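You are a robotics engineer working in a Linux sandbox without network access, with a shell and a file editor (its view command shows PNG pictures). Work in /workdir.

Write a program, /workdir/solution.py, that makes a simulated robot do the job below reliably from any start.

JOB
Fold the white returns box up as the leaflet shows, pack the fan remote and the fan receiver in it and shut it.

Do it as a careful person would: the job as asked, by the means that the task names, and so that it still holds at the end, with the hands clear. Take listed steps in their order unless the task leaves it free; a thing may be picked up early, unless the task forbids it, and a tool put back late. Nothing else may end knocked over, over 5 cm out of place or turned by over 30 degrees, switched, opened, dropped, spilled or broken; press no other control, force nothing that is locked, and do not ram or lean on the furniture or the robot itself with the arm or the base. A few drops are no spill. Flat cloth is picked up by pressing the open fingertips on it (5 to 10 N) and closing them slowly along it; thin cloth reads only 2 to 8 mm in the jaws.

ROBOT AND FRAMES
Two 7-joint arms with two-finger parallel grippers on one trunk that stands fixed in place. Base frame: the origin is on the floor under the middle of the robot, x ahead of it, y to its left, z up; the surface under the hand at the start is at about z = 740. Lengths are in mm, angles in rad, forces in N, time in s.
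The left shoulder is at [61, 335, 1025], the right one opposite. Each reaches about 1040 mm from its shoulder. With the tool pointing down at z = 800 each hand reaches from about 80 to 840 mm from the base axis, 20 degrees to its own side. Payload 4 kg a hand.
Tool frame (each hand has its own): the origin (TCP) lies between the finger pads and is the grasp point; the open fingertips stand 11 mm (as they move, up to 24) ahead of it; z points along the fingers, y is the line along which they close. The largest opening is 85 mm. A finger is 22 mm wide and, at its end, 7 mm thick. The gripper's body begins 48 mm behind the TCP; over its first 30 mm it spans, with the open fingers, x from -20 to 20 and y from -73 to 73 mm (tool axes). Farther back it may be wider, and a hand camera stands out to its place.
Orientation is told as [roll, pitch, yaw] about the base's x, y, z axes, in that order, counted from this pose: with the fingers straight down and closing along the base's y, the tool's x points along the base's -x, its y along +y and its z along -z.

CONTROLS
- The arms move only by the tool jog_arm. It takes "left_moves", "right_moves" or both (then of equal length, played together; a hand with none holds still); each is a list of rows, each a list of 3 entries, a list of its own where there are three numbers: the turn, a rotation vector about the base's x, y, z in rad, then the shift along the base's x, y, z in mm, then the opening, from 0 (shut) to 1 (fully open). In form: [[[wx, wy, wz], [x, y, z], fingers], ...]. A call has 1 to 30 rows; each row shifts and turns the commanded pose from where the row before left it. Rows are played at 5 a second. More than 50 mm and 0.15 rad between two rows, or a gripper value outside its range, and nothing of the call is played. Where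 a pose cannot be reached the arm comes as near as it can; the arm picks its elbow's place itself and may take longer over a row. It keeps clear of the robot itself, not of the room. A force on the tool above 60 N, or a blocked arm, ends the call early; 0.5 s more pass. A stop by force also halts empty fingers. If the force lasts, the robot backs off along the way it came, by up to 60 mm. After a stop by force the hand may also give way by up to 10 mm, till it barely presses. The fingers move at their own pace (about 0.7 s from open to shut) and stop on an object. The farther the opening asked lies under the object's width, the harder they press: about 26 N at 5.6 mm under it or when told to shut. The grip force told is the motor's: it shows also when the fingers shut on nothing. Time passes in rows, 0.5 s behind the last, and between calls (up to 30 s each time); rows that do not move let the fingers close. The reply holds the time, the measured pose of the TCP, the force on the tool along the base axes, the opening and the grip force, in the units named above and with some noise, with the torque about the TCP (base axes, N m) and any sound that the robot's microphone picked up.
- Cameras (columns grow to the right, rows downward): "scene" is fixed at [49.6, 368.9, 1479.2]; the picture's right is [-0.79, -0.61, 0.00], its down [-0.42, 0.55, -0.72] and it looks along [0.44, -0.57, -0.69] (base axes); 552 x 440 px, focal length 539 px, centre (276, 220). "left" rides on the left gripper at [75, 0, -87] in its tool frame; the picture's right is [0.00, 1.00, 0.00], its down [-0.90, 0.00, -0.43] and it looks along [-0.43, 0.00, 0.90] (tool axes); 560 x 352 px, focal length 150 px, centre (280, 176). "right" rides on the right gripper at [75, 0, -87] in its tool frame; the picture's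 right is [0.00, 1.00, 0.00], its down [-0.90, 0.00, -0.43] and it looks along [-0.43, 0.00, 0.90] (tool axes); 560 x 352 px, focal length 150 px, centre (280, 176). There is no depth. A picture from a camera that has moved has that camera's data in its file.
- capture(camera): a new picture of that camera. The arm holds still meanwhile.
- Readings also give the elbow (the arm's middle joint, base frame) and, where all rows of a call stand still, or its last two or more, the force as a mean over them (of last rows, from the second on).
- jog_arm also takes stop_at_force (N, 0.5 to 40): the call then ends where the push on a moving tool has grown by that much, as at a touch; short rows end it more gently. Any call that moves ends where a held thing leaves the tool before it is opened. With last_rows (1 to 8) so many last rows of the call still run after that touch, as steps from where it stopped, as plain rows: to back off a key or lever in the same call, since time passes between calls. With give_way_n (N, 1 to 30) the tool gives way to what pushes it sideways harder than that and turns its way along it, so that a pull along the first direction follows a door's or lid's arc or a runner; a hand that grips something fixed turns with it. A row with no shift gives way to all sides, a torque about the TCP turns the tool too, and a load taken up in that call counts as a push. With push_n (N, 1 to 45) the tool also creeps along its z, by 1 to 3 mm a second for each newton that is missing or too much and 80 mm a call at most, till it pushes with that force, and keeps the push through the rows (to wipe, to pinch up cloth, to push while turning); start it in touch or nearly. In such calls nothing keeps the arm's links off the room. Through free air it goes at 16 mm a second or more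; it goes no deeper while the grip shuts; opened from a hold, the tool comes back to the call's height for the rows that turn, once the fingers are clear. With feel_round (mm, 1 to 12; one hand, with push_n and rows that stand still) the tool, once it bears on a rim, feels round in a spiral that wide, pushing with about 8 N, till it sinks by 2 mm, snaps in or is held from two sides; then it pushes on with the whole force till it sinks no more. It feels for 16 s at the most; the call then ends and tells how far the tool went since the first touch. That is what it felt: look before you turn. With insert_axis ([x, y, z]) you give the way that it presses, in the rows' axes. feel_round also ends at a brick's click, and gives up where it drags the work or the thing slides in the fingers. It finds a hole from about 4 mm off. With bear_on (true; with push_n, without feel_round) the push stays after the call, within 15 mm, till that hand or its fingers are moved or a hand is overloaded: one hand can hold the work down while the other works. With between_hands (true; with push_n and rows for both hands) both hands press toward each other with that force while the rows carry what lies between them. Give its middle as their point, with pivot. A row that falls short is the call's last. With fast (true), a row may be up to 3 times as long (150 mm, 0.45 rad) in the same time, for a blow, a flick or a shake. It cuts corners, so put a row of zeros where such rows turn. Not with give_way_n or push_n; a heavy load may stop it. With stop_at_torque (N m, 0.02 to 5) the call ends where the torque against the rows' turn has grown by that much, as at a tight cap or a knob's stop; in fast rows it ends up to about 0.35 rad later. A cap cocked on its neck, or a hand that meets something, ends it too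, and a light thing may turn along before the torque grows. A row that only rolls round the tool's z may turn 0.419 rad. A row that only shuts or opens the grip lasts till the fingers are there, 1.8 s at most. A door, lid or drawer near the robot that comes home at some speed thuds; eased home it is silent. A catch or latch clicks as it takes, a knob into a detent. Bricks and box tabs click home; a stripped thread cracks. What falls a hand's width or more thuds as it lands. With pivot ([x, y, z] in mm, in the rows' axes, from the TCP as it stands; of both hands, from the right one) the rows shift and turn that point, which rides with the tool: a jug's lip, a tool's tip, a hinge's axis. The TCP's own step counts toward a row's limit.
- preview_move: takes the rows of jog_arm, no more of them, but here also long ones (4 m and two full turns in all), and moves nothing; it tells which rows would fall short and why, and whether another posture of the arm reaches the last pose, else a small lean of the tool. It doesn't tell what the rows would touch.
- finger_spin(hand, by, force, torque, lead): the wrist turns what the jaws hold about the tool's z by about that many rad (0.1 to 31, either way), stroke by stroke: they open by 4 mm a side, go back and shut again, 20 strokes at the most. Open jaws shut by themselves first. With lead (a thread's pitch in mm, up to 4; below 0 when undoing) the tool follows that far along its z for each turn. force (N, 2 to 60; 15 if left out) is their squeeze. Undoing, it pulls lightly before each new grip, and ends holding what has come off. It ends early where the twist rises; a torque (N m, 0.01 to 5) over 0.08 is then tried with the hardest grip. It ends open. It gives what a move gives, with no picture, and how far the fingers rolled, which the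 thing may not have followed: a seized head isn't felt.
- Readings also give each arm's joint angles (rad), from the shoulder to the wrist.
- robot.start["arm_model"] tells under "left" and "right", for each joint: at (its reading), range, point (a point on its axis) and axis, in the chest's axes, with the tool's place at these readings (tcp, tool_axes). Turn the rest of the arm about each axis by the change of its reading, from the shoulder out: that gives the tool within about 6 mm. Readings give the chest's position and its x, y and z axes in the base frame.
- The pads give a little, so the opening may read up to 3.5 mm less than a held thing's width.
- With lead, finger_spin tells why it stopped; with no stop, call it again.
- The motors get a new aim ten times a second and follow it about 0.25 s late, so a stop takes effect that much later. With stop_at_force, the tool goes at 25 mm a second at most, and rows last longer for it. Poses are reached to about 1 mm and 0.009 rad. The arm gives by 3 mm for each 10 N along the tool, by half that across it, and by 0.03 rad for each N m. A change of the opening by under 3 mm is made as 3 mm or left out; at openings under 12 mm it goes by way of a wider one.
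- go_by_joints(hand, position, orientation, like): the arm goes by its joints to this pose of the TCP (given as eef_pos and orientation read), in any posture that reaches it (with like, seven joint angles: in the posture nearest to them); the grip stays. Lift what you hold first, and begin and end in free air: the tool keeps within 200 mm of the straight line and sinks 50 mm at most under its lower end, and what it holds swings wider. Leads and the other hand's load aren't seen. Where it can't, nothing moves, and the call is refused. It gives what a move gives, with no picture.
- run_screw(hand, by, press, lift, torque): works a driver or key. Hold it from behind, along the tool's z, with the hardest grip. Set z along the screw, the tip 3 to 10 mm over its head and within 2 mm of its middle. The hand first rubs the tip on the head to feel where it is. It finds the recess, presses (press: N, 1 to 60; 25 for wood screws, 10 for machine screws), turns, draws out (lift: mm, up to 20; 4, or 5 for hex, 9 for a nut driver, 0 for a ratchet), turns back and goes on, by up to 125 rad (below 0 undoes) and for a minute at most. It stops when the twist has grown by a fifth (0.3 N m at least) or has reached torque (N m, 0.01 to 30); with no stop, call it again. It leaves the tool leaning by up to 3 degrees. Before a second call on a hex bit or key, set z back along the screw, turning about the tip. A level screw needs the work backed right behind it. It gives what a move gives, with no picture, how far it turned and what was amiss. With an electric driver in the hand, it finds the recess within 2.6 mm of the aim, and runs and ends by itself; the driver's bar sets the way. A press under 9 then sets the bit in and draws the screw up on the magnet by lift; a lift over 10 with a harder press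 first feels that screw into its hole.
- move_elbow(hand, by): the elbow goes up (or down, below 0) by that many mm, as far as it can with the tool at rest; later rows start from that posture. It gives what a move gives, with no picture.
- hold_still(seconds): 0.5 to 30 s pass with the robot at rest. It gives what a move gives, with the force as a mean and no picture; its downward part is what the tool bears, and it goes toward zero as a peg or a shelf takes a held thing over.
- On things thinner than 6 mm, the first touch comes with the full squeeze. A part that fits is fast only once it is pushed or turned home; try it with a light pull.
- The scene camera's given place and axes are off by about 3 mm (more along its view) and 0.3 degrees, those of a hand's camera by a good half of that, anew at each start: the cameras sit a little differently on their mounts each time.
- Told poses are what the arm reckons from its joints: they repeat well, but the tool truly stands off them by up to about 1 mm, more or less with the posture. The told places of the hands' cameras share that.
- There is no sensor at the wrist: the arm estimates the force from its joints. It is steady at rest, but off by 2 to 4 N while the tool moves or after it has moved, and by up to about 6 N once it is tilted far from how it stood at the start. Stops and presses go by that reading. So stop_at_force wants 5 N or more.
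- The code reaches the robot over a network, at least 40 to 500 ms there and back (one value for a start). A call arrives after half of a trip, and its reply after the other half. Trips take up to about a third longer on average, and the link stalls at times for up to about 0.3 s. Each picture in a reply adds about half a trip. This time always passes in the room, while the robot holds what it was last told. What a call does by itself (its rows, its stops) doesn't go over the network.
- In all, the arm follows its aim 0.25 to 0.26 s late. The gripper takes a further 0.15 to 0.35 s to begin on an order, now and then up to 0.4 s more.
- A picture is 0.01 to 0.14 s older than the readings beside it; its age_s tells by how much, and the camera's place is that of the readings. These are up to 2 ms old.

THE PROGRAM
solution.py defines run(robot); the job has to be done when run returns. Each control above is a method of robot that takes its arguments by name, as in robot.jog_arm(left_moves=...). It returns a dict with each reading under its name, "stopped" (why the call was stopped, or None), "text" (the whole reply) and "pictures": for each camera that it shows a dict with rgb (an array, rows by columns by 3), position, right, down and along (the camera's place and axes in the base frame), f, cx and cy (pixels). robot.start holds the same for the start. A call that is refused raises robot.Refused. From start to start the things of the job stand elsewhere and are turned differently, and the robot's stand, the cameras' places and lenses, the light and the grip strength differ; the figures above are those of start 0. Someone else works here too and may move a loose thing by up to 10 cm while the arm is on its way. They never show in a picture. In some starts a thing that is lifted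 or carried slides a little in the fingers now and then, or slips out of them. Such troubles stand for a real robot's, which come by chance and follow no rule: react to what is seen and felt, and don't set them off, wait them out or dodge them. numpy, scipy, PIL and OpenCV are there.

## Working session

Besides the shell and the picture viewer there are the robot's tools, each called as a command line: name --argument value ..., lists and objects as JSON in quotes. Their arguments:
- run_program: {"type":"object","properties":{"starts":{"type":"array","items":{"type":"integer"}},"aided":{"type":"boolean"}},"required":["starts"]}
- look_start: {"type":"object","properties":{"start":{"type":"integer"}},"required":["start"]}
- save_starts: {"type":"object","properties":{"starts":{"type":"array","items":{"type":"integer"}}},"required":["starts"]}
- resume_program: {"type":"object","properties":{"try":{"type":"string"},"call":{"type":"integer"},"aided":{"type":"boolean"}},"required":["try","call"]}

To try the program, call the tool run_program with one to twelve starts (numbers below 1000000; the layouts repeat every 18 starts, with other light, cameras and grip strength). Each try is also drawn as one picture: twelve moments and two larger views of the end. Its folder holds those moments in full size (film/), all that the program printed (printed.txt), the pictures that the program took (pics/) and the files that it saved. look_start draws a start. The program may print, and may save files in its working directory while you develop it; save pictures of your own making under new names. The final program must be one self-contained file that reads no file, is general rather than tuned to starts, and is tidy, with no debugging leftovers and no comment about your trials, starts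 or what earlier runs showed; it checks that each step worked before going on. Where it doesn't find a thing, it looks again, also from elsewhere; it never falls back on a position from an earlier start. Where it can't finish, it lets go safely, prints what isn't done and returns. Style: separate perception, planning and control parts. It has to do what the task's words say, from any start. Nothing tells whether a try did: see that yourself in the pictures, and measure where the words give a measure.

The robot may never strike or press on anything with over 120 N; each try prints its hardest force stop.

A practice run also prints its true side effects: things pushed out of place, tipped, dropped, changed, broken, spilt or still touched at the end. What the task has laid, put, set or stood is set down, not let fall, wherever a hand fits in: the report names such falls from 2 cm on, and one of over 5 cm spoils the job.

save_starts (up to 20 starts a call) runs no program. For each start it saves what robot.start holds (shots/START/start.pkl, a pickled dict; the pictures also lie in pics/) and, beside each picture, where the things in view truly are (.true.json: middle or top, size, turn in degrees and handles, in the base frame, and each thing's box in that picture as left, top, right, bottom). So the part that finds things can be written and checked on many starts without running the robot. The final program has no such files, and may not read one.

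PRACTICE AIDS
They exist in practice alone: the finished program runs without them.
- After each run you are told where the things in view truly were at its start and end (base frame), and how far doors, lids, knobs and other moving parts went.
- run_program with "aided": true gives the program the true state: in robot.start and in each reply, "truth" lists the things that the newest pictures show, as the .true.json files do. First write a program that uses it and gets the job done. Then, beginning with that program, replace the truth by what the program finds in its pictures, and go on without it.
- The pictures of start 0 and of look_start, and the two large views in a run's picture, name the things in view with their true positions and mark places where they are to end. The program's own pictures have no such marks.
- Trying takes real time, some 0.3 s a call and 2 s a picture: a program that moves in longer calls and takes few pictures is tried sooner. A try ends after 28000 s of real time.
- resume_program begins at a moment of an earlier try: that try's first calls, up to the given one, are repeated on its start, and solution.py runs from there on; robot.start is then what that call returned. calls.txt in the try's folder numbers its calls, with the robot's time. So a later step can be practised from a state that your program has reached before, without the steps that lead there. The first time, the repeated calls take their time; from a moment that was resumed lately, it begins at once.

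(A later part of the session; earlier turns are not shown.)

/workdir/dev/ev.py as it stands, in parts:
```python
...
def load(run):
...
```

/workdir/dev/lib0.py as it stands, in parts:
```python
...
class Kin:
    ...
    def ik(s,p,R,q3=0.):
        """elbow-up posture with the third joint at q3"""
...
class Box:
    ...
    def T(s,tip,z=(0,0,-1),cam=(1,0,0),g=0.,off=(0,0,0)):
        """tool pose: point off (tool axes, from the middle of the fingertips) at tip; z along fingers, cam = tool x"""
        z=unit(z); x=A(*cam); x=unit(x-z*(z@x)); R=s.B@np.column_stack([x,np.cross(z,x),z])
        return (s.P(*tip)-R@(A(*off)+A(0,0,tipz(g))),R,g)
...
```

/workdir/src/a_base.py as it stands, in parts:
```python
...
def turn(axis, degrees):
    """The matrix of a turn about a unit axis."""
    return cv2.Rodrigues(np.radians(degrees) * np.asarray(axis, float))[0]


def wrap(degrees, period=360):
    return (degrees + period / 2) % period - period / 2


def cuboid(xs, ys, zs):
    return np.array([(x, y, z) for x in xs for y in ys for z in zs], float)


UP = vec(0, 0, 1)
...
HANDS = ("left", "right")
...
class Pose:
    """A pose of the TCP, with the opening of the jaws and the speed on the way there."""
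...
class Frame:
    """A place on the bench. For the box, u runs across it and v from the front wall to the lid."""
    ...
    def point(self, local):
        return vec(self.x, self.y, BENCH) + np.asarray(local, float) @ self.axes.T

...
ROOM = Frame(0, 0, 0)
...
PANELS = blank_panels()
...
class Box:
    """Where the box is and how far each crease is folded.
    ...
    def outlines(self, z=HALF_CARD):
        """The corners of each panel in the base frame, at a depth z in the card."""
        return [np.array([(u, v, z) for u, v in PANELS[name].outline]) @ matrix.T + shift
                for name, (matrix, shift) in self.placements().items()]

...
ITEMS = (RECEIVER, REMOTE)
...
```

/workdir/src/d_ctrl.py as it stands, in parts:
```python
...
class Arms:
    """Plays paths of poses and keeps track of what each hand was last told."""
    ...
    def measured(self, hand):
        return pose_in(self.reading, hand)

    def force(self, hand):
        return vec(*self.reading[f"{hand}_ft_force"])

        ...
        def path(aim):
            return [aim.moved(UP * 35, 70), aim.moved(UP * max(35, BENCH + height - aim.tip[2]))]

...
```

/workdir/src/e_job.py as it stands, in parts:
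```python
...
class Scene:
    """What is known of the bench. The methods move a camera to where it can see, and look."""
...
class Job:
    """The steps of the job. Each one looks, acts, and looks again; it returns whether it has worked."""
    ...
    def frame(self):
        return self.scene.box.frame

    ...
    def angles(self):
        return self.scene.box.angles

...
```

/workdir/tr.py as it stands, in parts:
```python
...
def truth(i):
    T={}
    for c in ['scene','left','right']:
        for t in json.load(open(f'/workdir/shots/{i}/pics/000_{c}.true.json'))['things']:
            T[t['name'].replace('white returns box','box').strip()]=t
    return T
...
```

```bash
cd /workdir; cat src/e_job.py; cat dev/aid.py; cat dev/mock.py; cat dev/ev.py dev/dmp.py dev/kin.py
```

```text
# ======================================================================================
# The job
# ======================================================================================

ATTEMPTS = 6
LOCKED = {"front wall": 90, "wall top": 86, "inner wall": 94, "far side": 89, "near side": 89}


class Scene:
    """What is known of the bench. The methods move a camera to where it can see, and look."""

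    def __init__(self, arms):
        self.arms = arms
        self.mount_errors = {}
        self.box = self.clutter = None
        self.places = {}
        self.outcomes = []

    def picture(self, hand):
        return self.arms.robot.capture(camera=hand)["pictures"][hand]

    def view(self, hand):
        return View(self.picture(hand), self.arms.reading, self.mount_errors[hand])

    def survey(self, attempt):
        """Calibrates the cameras, then finds the blank, the items and whatever else is on the bench."""
        self.arms.turn_cameras_ahead(survey_poses(attempt))
        for hand in HANDS:
            pictures = self.arms.robot.start["pictures"][hand], self.picture(hand)
            self.mount_errors[hand] = measure_mount_error(pictures, self.arms.reading, hand)
            if self.mount_errors[hand] is None:
                raise StepFailed(f"the {hand} camera does not see its fingers")
        views = [self.view(hand) for hand in HANDS]
        self.box = self.box or find_blank(views)
        self.places = {item: self.places.get(item) or find_item(views, item) for item in ITEMS}
        if not (self.box and all(self.places.values())):
            raise StepFailed("not everything is to be seen")
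        self.clutter = find_clutter(views, self.box.outlines() + [item.corners(at) for item, at in self.places.items()])

    def expect(self, *outcomes):
        """Names the angles that creases may have at the next look, the likeliest outcome first."""
        self.outcomes = outcomes

    def look_at_box(self, hand, v):
        """Measures the box's place, and the creases whose angles are expected to have changed."""
        guesses = [self.box.folded(outcome) for outcome in (*self.outcomes, {})]
        creases = list(self.outcomes[0]) if self.outcomes else []
        for pose in box_viewpoints(hand, self.box.frame, v):
            self.arms.go({hand: pose})
            box = find_box(self.view(hand), guesses, creases)
            if box:
                self.box, self.outcomes = box, []
                return
        raise StepFailed("the box is not to be seen")

    def look_at_item(self, item):
        """Measures an item's place from close by. If it is not there, looks for it from elsewhere."""
        for attempt in range(len(SURVEY_SHIFTS)):
            expected = self.places[item]
            self.arms.go({"left": item_viewpoint(expected)}, height=110)
            if not self.spot(item):
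                self.arms.go({"left": survey_poses(attempt)["left"]})
                self.spot(item)
            elif self.places[item].distance(expected) < 60:
                return
        raise StepFailed(f"the {item.name} is not to be seen")

    def spot(self, item):
        """Whether the left camera sees the item from where it is."""
        place = find_item([self.view("left")], item)
        self.places[item] = place or self.places[item]
        return place is not None

    def points_of_others(self, item):
        return np.vstack([other.covered_points(place) for other, place in self.places.items() if other != item])


class Job:
    """The steps of the job. Each one looks, acts, and looks again; it returns whether it has worked."""

    def __init__(self, robot):
        self.arms = Arms(robot)
        self.scene = Scene(self.arms)
        self.work = self.pinned = None

    @property
    def frame(self):
        return self.scene.box.frame

    @property
    def angles(self):
        return self.scene.box.angles

    def steps(self):
        return [
            ("find the blank, the leaflet and the things to pack", self.survey),
            ("clear the work place", self.clear_work_place),
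            ("lay the blank ready", self.lay_ready),
            *[(f"fold up the {flank} side", self.side, flank) for flank in FLANKS],
            *[(f"fold in the {flank} {end} ear", self.ear, flank, end) for end in ENDS for flank in FLANKS],
            *[(f"stand the {flank} side upright", self.upright, flank) for flank in FLANKS],
            ("fold up the front wall", self.front_wall),
            ("roll the inner wall over and lock it", self.inner_wall),
            ("fold up the back wall", self.back_wall),
            *[(f"fold in the {flank} wing", self.wing, flank) for flank in FLANKS],
            ("fold in the flap", self.flap),
            *[(f"pack the {item.name}", self.pack, item) for item in ITEMS],
            ("shut the lid", self.shut),
        ]

    def carry_out(self, step, *arguments):
        """Runs a step till it has worked. After a mishap the hands first get clear of the work."""
        reason = "it did not come out right"
        for attempt in range(ATTEMPTS):
            try:
                if step(attempt, *arguments):
                    return
            except StepFailed as failure:
                reason = str(failure)
                self.let_go()
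        raise GaveUp(reason)

    def let_go(self):
        """Frees the jaws and lifts the working hand off first, while the other still holds the card."""
        for hand in sorted(HANDS, key=lambda hand: bool(self.pinned) and hand == self.pinned[0]):
            opening = self.arms.measured(hand).opening
            with suppress(StepFailed):
                if 3 < opening < FULL_OPENING - 3:
                    self.arms.set_opening(hand, min(opening + 10, FULL_OPENING))
            with suppress(StepFailed):
                self.arms.lift([hand], 150)
        self.note_pin(None)

    def note_pin(self, pinned):
        self.pinned = pinned
        if self.scene.box:
            self.scene.box = replace(self.scene.box, lid_down=bool(pinned) and pinned[1] > HALF_DEPTH)

    def unpin(self):
        if self.pinned:
            self.arms.lift([self.pinned[0]], 130 if self.scene.box.lid_down else 100)
            self.note_pin(None)

    def pin(self, hand, v, lean, look_from):
        """Has one hand hold the card down at v, while the other one looks from over look_from."""
        if self.pinned == (hand, v):
            return
        self.unpin()
        self.scene.look_at_box(OTHER[hand], look_from)
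        if not is_near(self.frame, self.work, 35, 10):
            self.slide_to_work_place()
            raise StepFailed("the box does not stay at the work place")
        before = self.frame
        pin_card(self.arms, hand, before, v, lean)
        self.note_pin((hand, v))
        self.scene.look_at_box(OTHER[hand], look_from)
        if not is_near(self.frame, before, 12, 5):
            raise StepFailed("the box moved before it was held")

    # ---------------------------------------------------------------- getting ready

    def survey(self, attempt):
        self.scene.survey(attempt)
        self.work = work_frame(self.scene.clutter)
        return True

    def clear_work_place(self, attempt):
        places = self.scene.places

        def in_the_way():
            return [item for item in ITEMS if is_in_the_way(item, places[item], self.work)]

        for item in sorted(in_the_way(), key=lambda item: -places[item].y):
            self.scene.look_at_item(item)
            obstacles = np.vstack([self.scene.clutter, self.scene.points_of_others(item)])
            self.move_item(parking_transfer(item, places[item], obstacles, self.work))
            self.scene.look_at_item(item)
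        return not in_the_way()

    def move_item(self, transfer):
        item, seen_at = transfer.item, self.scene.places[transfer.item]
        self.arms.go({"left": transfer.hover}, height=80)
        if not self.scene.spot(item) or self.scene.places[item].distance(seen_at) > 8:
            raise StepFailed(f"the {item.name} does not stay where it was seen")
        pick_up(self.arms, transfer)
        self.scene.places[item] = transfer.goal
        carry(self.arms, transfer)

    def lay_ready(self, attempt):
        self.scene.look_at_box("right", 100)
        self.slide_to_work_place()
        return is_near(self.frame, self.work, 12, 3.5)

    def slide_to_work_place(self):
        slide_card(self.arms, slide_tracks(self.scene.box, self.work))
        self.scene.box = replace(self.scene.box, frame=self.work)
        self.arms.go({"left": fingertip(self.work, "left", (0, -150, 130), 15)})
        self.scene.look_at_box("right", 110)

    # ---------------------------------------------------------------- folding

    def side(self, attempt, flank):
        name = f"{flank} side"
        self.pin("left", -45, 25, 110)
        self.scene.expect({name: 83})
        fold_side(self.arms, self.frame, FLANKS[flank], 8 + 4 * attempt, flat=self.angles[name] < 15)
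        self.scene.look_at_box("right", 110)
        return self.angles[name] > 72

    def ear(self, attempt, flank, end):
        name, sv = f"{flank} {end} ear", ENDS[end]
        hand = "right" if end == "back" else "left"
        self.pin(OTHER[hand], -45 * sv, 25, 110 * sv)
        self.scene.expect({name: 89, f"{flank} side": 68})
        fold_ear(self.arms, hand, self.frame, FLANKS[flank], sv, 3 * attempt)
        self.scene.look_at_box(hand, 110 * sv)
        return self.angles[name] > 78

    def upright(self, attempt, flank):
        name = f"{flank} side"
        self.pin("right", 45, 25, -110)
        self.scene.expect({name: 83})
        straighten_side(self.arms, self.frame, FLANKS[flank], 4 + 3 * attempt, 2 * attempt)
        self.scene.look_at_box("left", -110)
        return self.angles[name] > 78

    def front_wall(self, attempt):
        self.pin("right", 45, 25, -110)
        self.scene.expect({"front wall": 45, "inner wall": 54}, {"front wall": 0, "inner wall": 26})
        raise_front_wall(self.arms, self.frame, flat=self.angles["front wall"] + self.angles["inner wall"] < 12)
        self.scene.look_at_box("left", -110)
        return self.angles["front wall"] > 25

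    def inner_wall(self, attempt):
        self.pin("right", 45, 25, -110)
        self.scene.expect(LOCKED, {"front wall": 51, "wall top": 39, "inner wall": 72})
        roll_inner_wall(self.arms, self.frame)
        lock_front_wall(self.arms, self.frame)
        self.scene.look_at_box("left", -110)
        stands = self.angles["front wall"] > 80
        if stands:
            self.scene.box = self.scene.box.folded(LOCKED)
        return stands and (self.arms.clicks >= TABS or attempt > 0)

    def back_wall(self, attempt):
        self.pin("left", 10, 15, 200)
        self.scene.expect({"back wall": 22, "flap": 16})
        raise_back_wall(self.arms, self.frame)
        self.scene.look_at_box("right", 260)
        return self.angles["back wall"] > 12

    def wing(self, attempt, flank):
        name = f"{flank} wing"
        self.pin("left", 155, 28, 270)
        self.scene.expect({name: 90})
        fold_wing(self.arms, self.frame, FLANKS[flank], 1 + 4 * attempt, flat=self.angles[name] < 15)
        self.scene.look_at_box("right", 270)
        return self.angles[name] > 85

    def flap(self, attempt):
        self.pin("left", 155, 28, 270)
        self.scene.expect({"flap": 53})
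        fold_flap(self.arms, self.frame, 112 + 10 * attempt)
        self.scene.look_at_box("right", 270)
        return self.angles["flap"] > 42

    # ---------------------------------------------------------------- packing and shutting

    def pack(self, attempt, item):
        if self.pinned or attempt:
            self.unpin()
            self.arms.go({"right": fingertip(self.frame, "right", (0, 340, 170), 15)})
            self.scene.expect({"back wall": 25})
            self.scene.look_at_box("left", 0)
        self.scene.look_at_item(item)
        if self.is_packed(item):
            return True
        if crowds_the_box(self.scene.places[item], self.frame):
            self.work = self.frame.at(0, 50)
            self.slide_to_work_place()
            return False
        berth = free_berth(item, self.frame, self.scene.points_of_others(item))
        if not berth:
            raise GaveUp("there is no room for it in the box")
        self.move_item(packing_transfer(item, self.scene.places[item], self.frame, berth))
        self.scene.look_at_box("left", 0)
        self.scene.look_at_item(item)
        return self.is_packed(item)

    def is_packed(self, item):
        """Whether the item lies well in the box and leaves room for those that come after it."""
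        place, later = self.scene.places[item], ITEMS[ITEMS.index(item) + 1:]
        return lies_inside(item, place, self.frame) and all(free_berth(other, self.frame, item.covered_points(place))
                                                            for other in later)

    def shut(self, attempt):
        if self.scene.outcomes:
            self.scene.look_at_box("left", -140)
        closing = Closing(self.arms, self.frame)
        self.scene.expect(*({"back wall": wall, "lid": lid, "flap": flap}
                            for wall, lid, flap in ((88, 92, 88), (87, 78, 92), (75, 70, 55), (45, 45, 55))))
        if self.scene.box.lid_rise < 20:
            closing.reach_lid()
        else:
            closing.bring_over()
            closing.tuck_flap()
        closing.press_shut(8 + 4 * attempt)
        closing.let_go()
        self.arms.wait(3)
        self.scene.look_at_box("left", -140)
        return self.scene.box.lid_rise < 6 and self.angles["flap"] > 60


def run(robot):
    job = Job(robot)
    steps = job.steps()
    for index, (name, *step) in enumerate(steps):
        try:
            job.carry_out(*step)
        except GaveUp as failure:
            job.let_go()
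            print(f"Could not {name}: {failure}.")
            print("Not done: " + "; ".join(name for name, *_ in steps[index:]) + ".")
            return
    print("The box is folded, packed and shut.")


# ---- development overlay: truth in place of vision, logging, picture dump
import pickle, time, builtins
LOG=open('log.txt','w')
def log(*a): builtins.print(*a,file=LOG,flush=True)
NAMES={'left side':'far side','right side':'near side','left back ear':'far back ear','right back ear':'near back ear','left front ear':'far front ear','right front ear':'near front ear','left lid wing':'far wing','right lid wing':'near wing','lid flap':'flap'}
TR={}; DUMP=[]; OLD={}; CALL=[0]; STEP=['']
def take_truth(rep):
    for x in rep.get('truth') or []:
        n=x['name'].replace('white returns box','').strip() or 'box'; x['t']=CALL[0]; TR[NAMES.get(n,n)]=x
def true_angles(): return {k:(TR[k]['now'] if k in TR and 'now' in TR[k] else 0.) for k in PANELS}
def true_box(lid_down=False):
    ang=true_angles(); t=TR.get('box'); b=Box(Frame(0,0,0),ang,lid_down); sh={k:(o,) for k,o in zip(PANELS,b.outlines())}; P=[];Q=[]
    last=max(x['t'] for x in TR.values())
    for k,x in TR.items():
        if x['t']==last and k in PANELS and k in('front wall','back wall','lid','flap','far side','near side','inner wall') or (k=='box' and x['t']==last):
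            c=sh['base' if k=='box' else k][0]; P.append(c.mean(0)[:2]); Q.append(x['centre'][:2])
    P=np.array(P);Q=np.array(Q,float); p=P-P.mean(0); q=Q-Q.mean(0)
    yaw=np.degrees(np.arctan2((p[:,0]*q[:,1]-p[:,1]*q[:,0]).sum(),(p*q).sum()))%360 if len(P)>2 else t['yaw']%360
    o=Q.mean(0)-turn(UP,yaw)[:2,:2]@P.mean(0)
    return Box(Frame(o[0],o[1],yaw),ang,lid_down)
def true_item(item): t=TR[item.name]; return Frame(t['centre'][0],t['centre'][1],t['yaw']+90)
def short(k): return ''.join(w[0] for w in k.split()).upper() if k not in('lid','flap','front wall') else {'front wall':'FRONT'}.get(k,k.upper())
def f3(v): return '('+' '.join(f'{x:.0f}' for x in v)+')'
class Spy:
    def __init__(s,r): s.r=r; s.start=r.start; s.Refused=r.Refused; take_truth(r.start)
    def __getattr__(s,n):
        def call(**k):
            rep=getattr(s.r,n)(**k); CALL[0]+=1; take_truth(rep)
            if rep.get('stopped'): log('   STOP',rep['stopped'][:70])
            return rep
        return call
def changes():
    return ' '.join(f'{short(k)}={a:.0f}' for k,a in true_angles().items() if abs(a-OLD.get(k,0))>0.8 and not OLD.update({k:a}))
_move=Arms.move
def move(s,paths,carrying=False,**k):
    import sys
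    try: _move(s,paths,carrying,**k)
    except StepFailed as e: log('   FAIL',e); raise
    finally:
        f=sys._getframe(1)
        out=f"   #{CALL[0]} t{s.reading['time']:.0f} {f.f_code.co_name}"
        for h in HANDS:
            m=s.measured(h); e=m.position-s.aim[h].position
            if np.abs(e).max()>2.5 or np.abs(s.force(h)).max()>6: out+=f" {h[0]}:e{f3(e)} F{f3(s.force(h))}"
        log(out,changes(),*[l for l in s.reading['text'].split('\n') if l.startswith('heard')])
Arms.move=move
_carry=Job.carry_out
def carry_out(s,step,*a):
    def wrapped(attempt,*a):
        STEP[0]=step.__name__+' '+' '.join(getattr(x,'name',x) for x in a)
        log(f"STEP {STEP[0]} try{attempt} #{CALL[0]} t{s.arms.reading['time']:.0f}")
        try: pickle.dump((s.box and (tuple(vars(s.box.frame).values()),s.box.angles,s.box.lid_down),s.work and tuple(vars(s.work).values()),{i.name:tuple(vars(p).values()) for i,p in s.places.items()},s.pinned,{h:tuple(vars(p).values()) for h,p in s.arms.aim.items()},s.arms.clicks),open(f'state_{CALL[0]}.pkl','wb'))
        except Exception as e: log(e)
        r=None
        try: r=step(attempt,*a); return r
        finally:
            log('  ->',r)
            if not r: print('retry',STEP[0],attempt,'#',CALL[0])
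    _carry(s,wrapped,*a)
Job.carry_out=carry_out
_view=Job.view
def view(s,hand):
    rep=s.arms.robot.capture(camera=hand)
    DUMP.append(dict(step=STEP[0],hand=hand,call=CALL[0],picture=rep['pictures'][hand],reading={k:v for k,v in s.arms.reading.items() if k not in('pictures','truth','text','arm_model')},truth=pickle.loads(pickle.dumps(TR)),
        box=s.box and (tuple(vars(s.box.frame).values()),s.box.angles,s.box.lid_down)))
    return View(rep['pictures'][hand],hand,s.arms.reading) if VISION else None
Job.view=view
if not VISION:
    def fit_box(views,box,free):
        b=true_box(box.lid_down); DUMP[-1].update(guess=(tuple(vars(box.frame).values()),box.angles,box.lid_down),free=free)
        log(f'   box {b.frame.x:.1f} {b.frame.y:.1f} {b.frame.yaw:.1f}',' '.join(f'{short(k)}={b.angles[k]:.0f}' for k in free)); return b
    def find_blank(views): return true_box()
    def find_item(views,item,floor=0): p=true_item(item); log('   item',item.name,f3((p.x,p.y,p.yaw))); return p
    def leaflet_foot(views,box,places):
        t=TR.get('box leaflet')
        if not t: return 700
        a=t['yaw']; log('   leaflet',t['centre'],a); return t['centre'][0]-96*abs(sin(a))-210*abs(cos(a))
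_run=run
def run(robot):
    t0=time.time()
    try: _run(Spy(robot))
    finally:
        pickle.dump(DUMP,open('dump.pkl','wb')); print('real',round(time.time()-t0),'angles',' '.join(f'{short(k)}={a:.0f}' for k,a in true_angles().items()))
"""kinematic dry run: perfect robot, vision returns the guess; reports IK margins and time"""
import sys,pickle,numpy as np,types
sys.path.insert(0,'/workdir'); sys.path.insert(0,'/workdir/dev')
from tr import truth,start
from lib0 import Kin
from scipy.spatial.transform import Rotation as Rot
src=''.join(open(f'/workdir/src/{n}.py').read() for n in('a_base','c_plan','d_ctrl','e_job'))
def dry(i,verbose=False):
    M=types.ModuleType('m'); sys.modules['m']=M; exec(compile(src,'sol','exec'),M.__dict__)
    st=start(i); T=truth(i)
    kin={h:Kin(st,h) for h in M.HANDS}; worst={}
    class R:
        class Refused(Exception): pass
        start=st
        def __init__(s):
            s.p={h:np.array(st[h+'_eef_pos'],float) for h in M.HANDS}; s.R={h:Rot.from_euler('xyz',st[h+'_orientation']).as_matrix()@np.diag([-1.,1,-1]) for h in M.HANDS}
            s.w={h:85. for h in M.HANDS}; s.t=0; s.n=0; s.pics=0; s.step=''
        def rep(s):
            s.n+=1; r={'time':s.t,'stopped':None,'text':'heard: click','pictures':{'left':None,'right':None,'scene':None}}
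            for h in M.HANDS:
                r[h+'_eef_pos']=list(s.p[h]); r[h+'_orientation']=list(Rot.from_matrix(s.R[h]@np.diag([-1.,1,-1])).as_euler('xyz')); r[h+'_width']=s.w[h]; r[h+'_ft_force']=[0,0,30]; r[h+'_joint angles']=st[h+'_joint angles']
            return r
        def jog_arm(s,left_moves=None,right_moves=None,**k):
            for h,rows in(('left',left_moves),('right',right_moves)):
                for w,d,g in rows or []:
                    assert np.linalg.norm(w)<=.15 and np.linalg.norm(d)<=50 and 0<=g<=1,(w,d,g)
                    s.p[h]=s.p[h]+d; s.R[h]=Rot.from_rotvec(w).as_matrix()@s.R[h]; s.w[h]=g*85
                    if round(g*85) in(42,37): s.w[h]+=8
                if rows and s.step!='survey':
                    q,m=kin[h].ik(s.p[h],s.R[h]); key=(s.step,h)
                    if m<worst.get(key,(9,))[0]: worst[key]=(round(m,2),sys._getframe(2).f_code.co_name,s.p[h].round(),q.round(2))
            s.t+=len(left_moves or right_moves)/5+.8; return s.rep()
        def hold_still(s,seconds): s.t+=seconds+.3; return s.rep()
        def capture(s,camera): s.t+=.5; s.pics+=1; return s.rep()
    r=R(); M.View=lambda *a:None
    M.fit_box=lambda v,b,f:b
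    M.find_blank=lambda v:M.Box(M.Frame(*T['box']['centre'][:2],T['box']['yaw']))
    def fi(v,item,floor=0):
        if item in job.places: return job.places[item]
        t=T[item.name]; return M.Frame(*t['centre'][:2],t['yaw']+90)
    M.find_item=fi
    def lf(*a):
        t=T.get('box leaflet')
        return t['centre'][0]-96*abs(M.sin(t['yaw']))-210*abs(M.cos(t['yaw'])) if t else 700
    M.leaflet_foot=lf
    job=M.Job(r)
    for name,*step in job.steps():
        r.step=step[0].__name__; t=r.t
        try: job.carry_out(*step)
        except M.GaveUp as e: print(i,'GAVE UP',name,e)
        if verbose: print(name,round(r.t-t))
    print(i,'t',round(r.t),'calls',r.n,'pics',r.pics,'work',job.work,[(k,v) for k,v in worst.items() if v[0]<0.12])
if __name__=='__main__':
    for i in map(int,sys.argv[1:]): dry(i,len(sys.argv)==2)
import sys,types,time,pickle,numpy as np,cv2
sys.path.insert(0,'/workdir/dev')
from dmp import *
def mod():
    M=types.ModuleType('m'); sys.modules['m']=M
    exec(compile(''.join(open(f'/workdir/src/{n}.py').read() for n in('a_base','b_see','c_plan')),'sol','exec'),M.__dict__); return M
M=mod()
def true_box(TR,lid_down=False):
    ang={k:(TR[k]['now'] if k in TR and 'now' in TR[k] else 0.) for k in M.PANELS}
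    sh=dict(zip(M.PANELS,M.Box(M.ROOM,ang,lid_down).outlines())); P=[];Q=[]; last=max(x['t'] for x in TR.values())
    for k,x in TR.items():
        if x['t']==last and k in('front wall','back wall','lid','flap','far side','near side','inner wall','wall top','box'):
            P.append(sh['base' if k=='box' else k].mean(0)[:2]); Q.append(x['centre'][:2])
    if len(P)<3: return None
    P=np.array(P);Q=np.array(Q,float); p=P-P.mean(0); q=Q-Q.mean(0)
    yaw=np.degrees(np.arctan2((p[:,0]*q[:,1]-p[:,1]*q[:,0]).sum(),(p*q).sum()))%360
    o=Q.mean(0)-M.turn(M.UP,yaw)[:2,:2]@P.mean(0)
    return M.Box(M.Frame(o[0],o[1],yaw),ang,lid_down)
def view(d): return M.View(d['picture'],d['reading'],d.get('mount',(0,0,0)))
_load=load
def load(run):
    D=_load(run)
    if 'mount' not in D[-1]:
        st=pickle.load(open(f"/workdir/shots/{int(run.split('start')[1])}/start.pkl",'rb'))
        for h in M.HANDS:
            d=[d for d in D if d['hand']==h][0]; e=M.measure_mount_error([st['pictures'][h],d['picture']],d['reading'],h)
            for d in D:
                if d['hand']==h: d['mount']=e
    return D
def short(k): return ''.join(w[0] for w in k.split()).upper() if k not in('lid','flap','front wall') else {'front wall':'FRONT'}.get(k,k.upper())
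def overlay(d,v,box):
    c=M.Comparison(v,v.card,v.position+v.axes[:,2]*np.array([[100.],[101]]),999)
    r=c.drawing(M.box_shapes(box,v.position))
    im=np.dstack([v.card,r,r])*255*(0.35+0.65*v.seen[...,None])
    return np.uint8(im)[:250]
import pickle,sys,numpy as np,cv2
from PIL import Image
def load(run): return pickle.load(open(f'/workdir/runs/{run}/dump.pkl','rb'))
def sheet(ims,out,cols=3,scale=1):
    ims=[cv2.resize(i,None,fx=scale,fy=scale,interpolation=cv2.INTER_AREA) if scale!=1 else i for i in ims]
    while len(ims)%cols: ims.append(np.zeros_like(ims[0]))
    Image.fromarray(np.vstack([np.hstack(ims[k:k+cols]) for k in range(0,len(ims),cols)])).save(out)
def label(im,t):
    im=np.ascontiguousarray(im).copy(); cv2.putText(im,t,(4,16),0,.55,(0,0,0),3); cv2.putText(im,t,(4,16),0,.55,(0,255,255),1); return im
if __name__=='__main__':
    D=load(sys.argv[1]); idx=list(map(int,sys.argv[2:])) or range(len(D))
    if len(sys.argv)==2: print(' | '.join(f"{i} {d['step']} {d['hand'][0]}" for i,d in enumerate(D)))
    else: sheet([label(D[i]['picture']['rgb'],f"{i} {D[i]['step']} {D[i]['hand']}") for i in idx],'/workdir/v/s.png')
import numpy as np
from scipy.spatial.transform import Rotation as Rot
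def rodr(a,t):
    K=np.array([[0,-a[2],a[1]],[a[2],0,-a[0]],[-a[1],a[0],0]]); return np.eye(3)+np.sin(t)*K+(1-np.cos(t))*K@K
class Kin:
    def __init__(s,start,h):
        m=start['arm_model'][h]; c=np.array(start['chest position']); C=np.array(start['chest axes']).T
        s.at=np.array(m['at']); s.lo,s.hi=np.array(m['range']).T
        s.pt=np.array(m['point'])@C.T+c; s.ax=np.array(m['axis'])@C.T; s.ax/=np.linalg.norm(s.ax,axis=1)[:,None]
        s.tcp=C@m['tcp']+c; s.R=C@np.array(m['tool_axes']).T
    def fk(s,q):
        R=np.eye(3); t=np.zeros(3); P=[];X=[]
        for i in range(7):
            P.append(R@s.pt[i]+t); X.append(R@s.ax[i])
            Q=rodr(s.ax[i],q[i]-s.at[i]); t=t+R@(s.pt[i]-Q@s.pt[i]); R=R@Q
        return R@s.tcp+t,R@s.R,np.array(P),np.array(X)
```

```bash
cd /workdir; ls runs | tail -30; ls runs/041_start17 runs/041_start17/* | head -80
```

```text
021_start16
022_start16
023_start16
024_start16
025_start16
026_start16
027_start16
028_start16
029_start16
030_start16
031_start16
032_start16
033_start16
034_start16
035_start16
036_start16
037_start16
038_start16
039_start17
039_start4
039_start8
039_start9
040_start2
040_start29
041_start14
041_start17
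041_start3
041_start5
041_start6
041_start8
runs/041_start17/calls.txt
runs/041_start17/dump.pkl
runs/041_start17/film.png
runs/041_start17/log.txt
runs/041_start17/printed.txt
runs/041_start17/solution.py
runs/041_start17/state_0.pkl
runs/041_start17/state_103.pkl
runs/041_start17/state_108.pkl
runs/041_start17/state_113.pkl
runs/041_start17/state_118.pkl
runs/041_start17/state_125.pkl
runs/041_start17/state_132.pkl
runs/041_start17/state_154.pkl
runs/041_start17/state_168.pkl
runs/041_start17/state_183.pkl
runs/041_start17/state_191.pkl
runs/041_start17/state_197.pkl
runs/041_start17/state_214.pkl
runs/041_start17/state_227.pkl
runs/041_start17/state_3.pkl
runs/041_start17/state_35.pkl
runs/041_start17/state_43.pkl
runs/041_start17/state_51.pkl
runs/041_start17/state_59.pkl
runs/041_start17/state_73.pkl
runs/041_start17/state_81.pkl
runs/041_start17/state_86.pkl
runs/041_start17/state_91.pkl

runs/041_start17:
calls.txt
dump.pkl
film
film.png
log.txt
pics
printed.txt
solution.py
state_0.pkl
state_103.pkl
state_108.pkl
state_113.pkl
state_118.pkl
state_125.pkl
state_132.pkl
state_154.pkl
state_168.pkl
state_183.pkl
state_191.pkl
state_197.pkl
state_214.pkl
state_227.pkl
state_3.pkl
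state_35.pkl
state_43.pkl
state_51.pkl
state_59.pkl
state_73.pkl
state_81.pkl
state_86.pkl
state_91.pkl

runs/041_start17/film:
00_0s.png
01_23s.png
02_52s.png
03_78s.png
04_105s.png
05_136s.png
06_166s.png
07_210s.png
08_265s.png
09_334s.png
10_414s.png
11_508s.png

runs/041_start17/pics:
000_left.json
000_left.png
```

```bash
cd /workdir; cat > dev/aid.py <<'EOF'


# ---- development overlay: logging against the truth (where there is any), picture dump, resume
import pickle, time, builtins, sys as _sys
LOG=open('log.txt','w')
def log(*a): builtins.print(*a,file=LOG,flush=True)
NAMES={'left side':'far side','right side':'near side','left back ear':'far back ear','right back ear':'near back ear','left front ear':'far front ear','right front ear':'near front ear','left lid wing':'far wing','right lid wing':'near wing','lid flap':'flap'}
TR={}; DUMP=[]; OLD={}; CALL=[0]; STEP=['']; RESUME=None; HOOK={}
def take_truth(rep):
    for x in rep.get('truth') or []:
        n=x['name'].replace('white returns box','').strip() or 'box'; x['t']=CALL[0]; TR[NAMES.get(n,n)]=x
def true_angles(): return {k:(TR[k]['now'] if k in TR and 'now' in TR[k] else 0.) for k in PANELS}
def true_box(lid_down=False):
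    if not TR: return None
    ang=true_angles(); sh=dict(zip(PANELS,Box(ROOM,ang,lid_down).outlines())); P=[];Q=[]
    last=max(x['t'] for x in TR.values())
    for k,x in TR.items():
        if x['t']==last and k in('front wall','back wall','lid','flap','far side','near side','inner wall','wall top','box'):
            P.append(sh['base' if k=='box' else k].mean(0)[:2]); Q.append(x['centre'][:2])
    if len(P)<3: return None
    P=np.array(P);Q=np.array(Q,float); p=P-P.mean(0); q=Q-Q.mean(0)
    yaw=np.degrees(np.arctan2((p[:,0]*q[:,1]-p[:,1]*q[:,0]).sum(),(p*q).sum()))%360
    o=Q.mean(0)-turn(UP,yaw)[:2,:2]@P.mean(0)
    return Box(Frame(o[0],o[1],yaw),ang,lid_down)
def true_item(item):
    t=TR.get(item.name); return t and Frame(t['centre'][0],t['centre'][1],t['yaw']+90)
def short(k): return ''.join(w[0] for w in k.split()).upper() if k not in('lid','flap','front wall') else {'front wall':'FRONT'}.get(k,k.upper())
def f3(v): return '('+' '.join(f'{x:.0f}' for x in v)+')'
def ft(f): return f and (f.x,f.y,f.yaw)
def bt(b): return b and (ft(b.frame),b.angles,b.lid_down)
class Spy:
    def __init__(s,r): s.r=r; s.start=r.start; s.Refused=r.Refused; take_truth(r.start)
    def __getattr__(s,n):
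        def call(**k):
            rep=getattr(s.r,n)(**k); CALL[0]+=1; take_truth(rep)
            if rep.get('stopped'): log('   STOP',rep['stopped'][:90])
            for l in rep.get('text','').split('\n'):
                if l.startswith('heard') and n!='jog_arm': log('   ',l)
            return rep
        return call
def changes():
    return ' '.join(f'{short(k)}={a:.0f}' for k,a in true_angles().items() if abs(a-OLD.get(k,0))>0.8 and not OLD.update({k:a}))
_move=Arms.move
def move(s,paths,carrying=False,**k):
    try: _move(s,paths,carrying,**k)
    except StepFailed as e: log('   FAIL',e); raise
    finally:
        f=_sys._getframe(1)
        out=f"   #{CALL[0]} t{s.reading['time']:.0f} {f.f_code.co_name}"
        for h in HANDS:
            m=s.measured(h); e=m.position-s.aim[h].position
            if np.abs(e).max()>2.5 or np.abs(s.force(h)).max()>6: out+=f" {h[0]}:e{f3(e)} F{f3(s.force(h))}"
        log(out,changes(),*[l for l in s.reading['text'].split('\n') if l.startswith('heard')])
Arms.move=move
_carry=Job.carry_out
def carry_out(s,step,*a):
    def wrapped(attempt,*a):
        STEP[0]=step.__name__+' '+' '.join(getattr(x,'name',x) for x in a); c=s.scene
        log(f"STEP {STEP[0]} try{attempt} #{CALL[0]} t{s.arms.reading['time']:.0f}")
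        pickle.dump(dict(step=STEP[0],box=bt(c.box),work=ft(s.work),places={i.name:ft(p) for i,p in c.places.items()},pinned=s.pinned,aim={h:tuple(vars(p).values()) for h,p in s.arms.aim.items()},
            clicks=s.arms.clicks,mount=c.mount_errors,clutter=c.clutter,outcomes=c.outcomes,reading={k:v for k,v in s.arms.reading.items() if k not in('pictures','truth')}),open(f'state_{CALL[0]}.pkl','wb'))
        r=None
        try: r=step(attempt,*a); return r
        except StepFailed as e: r=None; log('  failed:',e); print('  failed:',e); raise
        finally:
            log('  ->',r)
            if not r: print('retry',STEP[0],attempt,'#',CALL[0])
    _carry(s,wrapped,*a)
Job.carry_out=carry_out
_picture=Scene.picture
def picture(s,hand):
    p=_picture(s,hand)
    DUMP.append(dict(step=STEP[0],hand=hand,call=CALL[0],picture=p,reading={k:v for k,v in s.arms.reading.items() if k not in('pictures','truth','text','arm_model')},truth=pickle.loads(pickle.dumps(TR)),
        box=bt(s.box),mount=s.mount_errors.get(hand),outcomes=s.outcomes))
    return p
Scene.picture=picture
_fit_box=fit_box
def fit_box(view,guesses,creases):
    t0=time.time(); b,m=_fit_box(view,guesses,creases); t=true_box(b.lid_down); f=b.frame
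    DUMP[-1].update(guesses=[bt(g) for g in guesses],creases=creases,found=bt(b))
    out=f'   [{len(DUMP)-1}] box {f.x:.1f} {f.y:.1f} {f.yaw:.1f} m{m:.2f} '+' '.join(f'{short(k)}={b.angles[k]:.0f}' for k in creases)
    if t: out+=f' | err {f.x-t.frame.x:.1f} {f.y-t.frame.y:.1f} {wrap(f.yaw-t.frame.yaw):.1f} '+' '.join(f'{short(k)}{b.angles[k]-t.angles[k]:+.0f}' for k in PANELS if abs(b.angles[k]-t.angles[k])>3)
    log(out,f'({time.time()-t0:.1f}s)'); return b,m
_find_item=find_item
def find_item(views,item,*a):
    p=_find_item(views,item,*a); t=true_item(item)
    out=f'   [{len(DUMP)-1}] item {item.name} '+(f3(ft(p)) if p else 'NOT FOUND')
    if t and p: out+=f' | err {p.x-t.x:.1f} {p.y-t.y:.1f} {wrap(p.yaw-t.yaw,180):.1f}'
    elif t: out+=' true '+f3(ft(t))
    log(out); return p
_mme=measure_mount_error
def measure_mount_error(*a):
    e=_mme(*a); log('   mount',a[2],None if e is None else e.round(1)); return e
_wf=work_frame
def work_frame(c):
    w=_wf(c); t=TR.get('box leaflet'); log('   work',w,'leaflet',t and (t['centre'],t['yaw'])); return w
if RESUME_AT:
    _steps=Job.steps
    def steps(s):
        st=pickle.load(open(f'/workdir/runs/{RESUME_AT[0]}/state_{RESUME_AT[1]}.pkl','rb')); c=s.scene; CALL[0]=RESUME_AT[1]
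        c.box=Box(Frame(*st['box'][0]),*st['box'][1:]); s.work=Frame(*st['work']); c.places={i:Frame(*st['places'][i.name]) for i in ITEMS}
        s.pinned=st['pinned']; s.arms.aim={h:Pose(*p) for h,p in st['aim'].items()}; s.arms.clicks=st['clicks']; c.mount_errors=st['mount']; c.clutter=st['clutter']; c.outcomes=st['outcomes']
        all_=_steps(s); names=[x[1].__name__+' '+' '.join(getattr(y,'name',y) for y in x[2:]) for x in all_]
        if 'before' in HOOK: HOOK['before'](s)
        return all_[names.index(st['step']):HOOK.get('end')]
    Job.steps=steps
_init=Arms.__init__
def init(s,robot):
    if RESUME_AT and 'left_eef_pos' not in robot.start:
        robot.start=dict(robot.start,**pickle.load(open(f'/workdir/runs/{RESUME_AT[0]}/state_{RESUME_AT[1]}.pkl','rb'))['reading'])
    _init(s,robot)
Arms.__init__=init
_run=run
def run(robot):
    t0=time.time()
    try: _run(Spy(robot))
    finally:
        pickle.dump(DUMP,open('dump.pkl','wb')); print('real',round(time.time()-t0),'angles',' '.join(f'{short(k)}={a:.0f}' for k,a in true_angles().items() if TR))
EOF
cat > build.sh <<'EOF'
#!/bin/bash
# build.sh dev [run call [extra.py]] | final
cd /workdir
S="src/a_base.py src/b_see.py src/c_plan.py src/d_ctrl.py src/e_job.py"
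case $1 in
 dev) if [ -n "$2" ] && [ "$2" != - ]; then R="RESUME_AT=('$2',$3)"; else R="RESUME_AT=None"; fi; cat $S <(echo; echo $R) dev/aid.py $4 > solution.py;;
 final) cat $S > solution.py;;
esac
python3 -m py_compile solution.py && wc -l solution.py
EOF
cat > dev/mock.py <<'EOF'
"""kinematic dry run: perfect robot, vision returns the guess; reports IK margins and time"""
import sys,pickle,numpy as np,types
sys.path.insert(0,'/workdir'); sys.path.insert(0,'/workdir/dev')
from tr import truth,start
from lib0 import Kin
from scipy.spatial.transform import Rotation as Rot
src=''.join(open(f'/workdir/src/{n}.py').read() for n in('a_base','b_see','c_plan','d_ctrl','e_job'))
def dry(i,verbose=False):
    M=types.ModuleType('m'); sys.modules['m']=M; exec(compile(src,'sol','exec'),M.__dict__)
    st=start(i); T=truth(i)
    kin={h:Kin(st,h) for h in M.HANDS}; worst={}
    class R:
        class Refused(Exception): pass
        start=st
        def __init__(s):
            s.p={h:np.array(st[h+'_eef_pos'],float) for h in M.HANDS}; s.R={h:Rot.from_euler('xyz',st[h+'_orientation']).as_matrix()@np.diag([-1.,1,-1]) for h in M.HANDS}
            s.w={h:85. for h in M.HANDS}; s.t=0; s.n=0; s.pics=0; s.step=''
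        def rep(s):
            s.n+=1; r={'time':s.t,'stopped':None,'text':'heard: click','pictures':{'left':None,'right':None,'scene':None}}
            for h in M.HANDS:
                r[h+'_eef_pos']=list(s.p[h]); r[h+'_orientation']=list(Rot.from_matrix(s.R[h]@np.diag([-1.,1,-1])).as_euler('xyz')); r[h+'_width']=s.w[h]; r[h+'_ft_force']=[0,0,30]; r[h+'_joint angles']=st[h+'_joint angles']
            return r
        def jog_arm(s,left_moves=None,right_moves=None,**k):
            assert not(left_moves and right_moves) or len(left_moves)==len(right_moves)
            for h,rows in(('left',left_moves),('right',right_moves)):
                for w,d,g in rows or []:
                    assert np.linalg.norm(w)<=.15 and np.linalg.norm(d)<=50 and 0<=g<=1,(w,d,g)
                    s.p[h]=s.p[h]+d; s.R[h]=Rot.from_rotvec(w).as_matrix()@s.R[h]; s.w[h]=g*85
                    if round(g*85) in(42,37): s.w[h]+=8
                if rows:
                    q,m=kin[h].ik(s.p[h],s.R[h]); key=(s.step,h)
                    if m<worst.get(key,(9,))[0]: worst[key]=(round(m,2),sys._getframe(2).f_code.co_name,s.p[h].round(),q.round(2))
            s.t+=len(left_moves or right_moves)/5+.8; return s.rep()
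        def hold_still(s,seconds): assert .5<=seconds<=30; s.t+=seconds+.3; return s.rep()
        def capture(s,camera): s.t+=1.5; s.pics+=1; return s.rep()
    r=R(); M.View=lambda *a:None; M.measure_mount_error=lambda *a:np.zeros(3)
    M.find_box=lambda v,g,c:g[0]
    M.find_blank=lambda v:M.Box(M.Frame(*T['box']['centre'][:2],T['box']['yaw']))
    def fi(v,item,*a):
        if job.scene.places.get(item): return job.scene.places[item]
        t=T[item.name]; return M.Frame(*t['centre'][:2],t['yaw']+90)
    M.find_item=fi
    def cl(*a):
        t=T.get('box leaflet')
        if not t: return np.zeros((0,3))
        return M.Frame(*t['centre'][:2],t['yaw']).point(M.cuboid(np.linspace(-96,96,9),np.linspace(-210,210,19),(0,)))
    M.find_clutter=cl
    job=M.Job(r)
    for name,*step in job.steps():
        r.step=step[0].__name__; t=r.t
        try: job.carry_out(*step)
        except M.GaveUp as e: print(i,'GAVE UP',name,e)
        if verbose: print(name,round(r.t-t))
    print(i,'t',round(r.t),'calls',r.n,'pics',r.pics,'work',job.work,[(k,v) for k,v in worst.items() if v[0]<0.12])
if __name__=='__main__':
    for i in map(int,sys.argv[1:]): dry(i,len(sys.argv)==2)
EOF
./build.sh dev; python3 dev/mock.py 0; python3 -m pyflakes solution.py 2>&1 | head
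```

```text
1697 solution.py
find the blank, the leaflet and the things to pack 11
clear the work place 45
lay the blank ready 21
fold up the far side 42
fold up the near side 31
fold in the far back ear 11
fold in the near back ear 10
fold in the far front ear 24
fold in the near front ear 10
stand the far side upright 10
stand the near side upright 9
fold up the front wall 25
roll the inner wall over and lock it 45
fold up the back wall 37
fold in the far wing 36
fold in the near wing 24
fold in the flap 12
pack the fan receiver 36
pack the fan remote 29
shut the lid 41
0 t 510 calls 230 pics 44 work Frame(x=470.0, y=10, yaw=180) [(('inner_wall', 'left'), (np.float64(-0.09), 'press', array([484.,  83., 743.]), array([0.85, 0.9 , 0.  , 2.25, 2.29, 0.73, 3.14])))]
python3.13: No module named pyflakes
```

```bash
cd /workdir; sed -n 1,60p dev/lib0.py | grep -n "def ik" -A22; time (for i in "1 2 3 4 5 6 7 8 9" "10 11 12 13 14 15 16 17"; do python3 dev/mock.py $i > /tmp/m_${i:0:2}.txt 2>&1 & done; wait); cat /tmp/m_*.txt | sed 's/np.float64//g; s/array//g'
```

```text
27:    def ik(s,p,R,q3=0.):
28-        """elbow-up posture with the third joint at q3"""
29-        w=p-R[:,2]*309.5-s.pt[1]; q=A(np.arctan2(w[1],w[0])*s.ax[0][2],0.5,q3,1.5,0,1.1,0)
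30-        _,Q,_,X=s.fk(q); q[6]=np.arctan2(X[6]@np.cross(Q[:,0],R[:,0]),Q[:,0]@R[:,0])
31-        free=[0,1,3,4,5,6]
32-        for _ in range(40):
33-            t,Q,P,X=s.fk(q); e=np.r_[(p-t)/300,rv(R@Q.T)]
34-            if np.abs(e).max()<1e-4: break
35-            J=np.vstack([np.cross(X,t-P).T/300,X.T])[:,free]
36-            d=J.T@np.linalg.solve(J@J.T+1e-3*np.eye(6),e); q[free]+=d*min(1,0.5/np.abs(d).max())
37-        q=(q+np.pi)%(2*np.pi)-np.pi
38-        return q,(min((q-s.lo).min(),(s.hi-q).min()) if np.abs(e).max()<1e-2 else -9)
39-class Bot:
40-    def __init__(s,robot):
41-        s.r=robot; s.cmd={}; s.g={}; s.truth={}; s.B=np.eye(3); s.n=-1; s.old={}
42-        s.note(robot.start)
43-        if 'time' not in robot.start: s.note(robot.hold_still(seconds=0.5))
44-        m=robot.start if 'arm_model' in robot.start and 'time' in robot.start else MODEL
45-        s.kin={h:Kin(m,h) for h in H}
46-        for h in H: s.sync(h); s.g[h]=min(1,s.last[h+'_width']/85)
47-    def note(s,rep):
48-        s.n+=1
49-        if 'time' in rep: s.last=rep
10 t 509 calls 230 pics 44 work Frame(x=470.0, y=10, yaw=180) [(('inner_wall', 'left'), ((-0.09), 'press', ([484.,  83., 743.]), ([0.85, 0.9 , 0.  , 2.24, 2.3 , 0.73, 3.14])))]
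11 t 514 calls 230 pics 44 work Frame(x=420.26354590221683, y=10, yaw=180) [(('inner_wall', 'left'), ((0.0), 'lock_front_wall', ([434.,  83., 752.]), ([0.97, 0.87, 0.  , 2.35, 2.23, 0.78, 3.05]))), (('wing', 'right'), ((0.1), 'reach_under', ([ 330., -216.,  756.]), ([ 0.43,  0.58,  0.  ,  2.43,  0.52,  0.07, -2.52])))]
12 t 509 calls 230 pics 44 work Frame(x=400.0, y=10, yaw=180) [(('ear', 'left'), ((0.07), 'go', ([272., 114., 777.]), ([ 0.79,  0.51,  0.  ,  2.46,  0.03,  0.04, -0.82]))), (('inner_wall', 'left'), ((0.05), 'lock_front_wall', ([414.,  83., 752.]), ([1.03, 0.87, 0.  , 2.38, 2.21, 0.8 , 3.01]))), (('wing', 'right'), ((0.04), 'go', ([ 307., -216.,  764.]), ([ 0.47,  0.54,  0.  ,  2.49,  0.73,  0.05, -2.77])))]
13 t 509 calls 230 pics 44 work Frame(x=400.0, y=10, yaw=180) [(('ear', 'left'), ((0.07), 'go', ([272., 114., 777.]), ([ 0.79,  0.51,  0.  ,  2.46,  0.02,  0.04, -0.81]))), (('inner_wall', 'left'), ((0.05), 'lock_front_wall', ([414.,  83., 752.]), ([1.03, 0.88, 0.  , 2.38, 2.21, 0.8 , 3.  ]))), (('wing', 'right'), ((0.04), 'reach_under', ([ 309., -216.,  756.]), ([0.46, 0.57, 0.  , 2.49, 1.35, 0.04, 2.9 ])))]
14 t 506 calls 230 pics 44 work Frame(x=400.0, y=10, yaw=180) [(('ear', 'left'), ((0.07), 'go', ([272., 114., 777.]), ([ 0.79,  0.5 ,  0.  ,  2.46,  0.02,  0.04, -0.82]))), (('inner_wall', 'left'), ((0.05), 'lock_front_wall', ([414.,  83., 752.]), ([1.03, 0.87, 0.  , 2.38, 2.21, 0.8 , 3.01]))), (('wing', 'right'), ((0.04), 'go', ([ 307., -216.,  764.]), ([ 0.47,  0.54,  0.  ,  2.49,  0.72,  0.05, -2.76])))]
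15 t 514 calls 230 pics 44 work Frame(x=400.0, y=10, yaw=180) [(('ear', 'left'), ((0.07), 'go', ([272., 114., 777.]), ([ 0.79,  0.51,  0.  ,  2.46,  0.02,  0.04, -0.82]))), (('inner_wall', 'left'), ((0.05), 'lock_front_wall', ([414.,  83., 752.]), ([1.03, 0.88, 0.  , 2.38, 2.21, 0.8 , 3.  ]))), (('wing', 'right'), ((0.04), 'go', ([ 307., -216.,  764.]), ([ 0.47,  0.54,  0.  ,  2.49,  0.75,  0.05, -2.79])))]
16 t 507 calls 230 pics 44 work Frame(x=470.0, y=10, yaw=180) [(('inner_wall', 'left'), ((-0.09), 'press', ([484.,  83., 743.]), ([0.85, 0.9 , 0.  , 2.25, 2.29, 0.73, 3.14])))]
17 t 509 calls 230 pics 44 work Frame(x=470.0, y=10, yaw=180) [(('inner_wall', 'left'), ((-0.09), 'press', ([484.,  83., 743.]), ([0.85, 0.9 , 0.  , 2.25, 2.29, 0.73, 3.14])))]bash: /tmp/m_${i:0:2}.txt: ambiguous redirect

real	0m4.464s
user	0m4.551s
sys	0m0.067s
```

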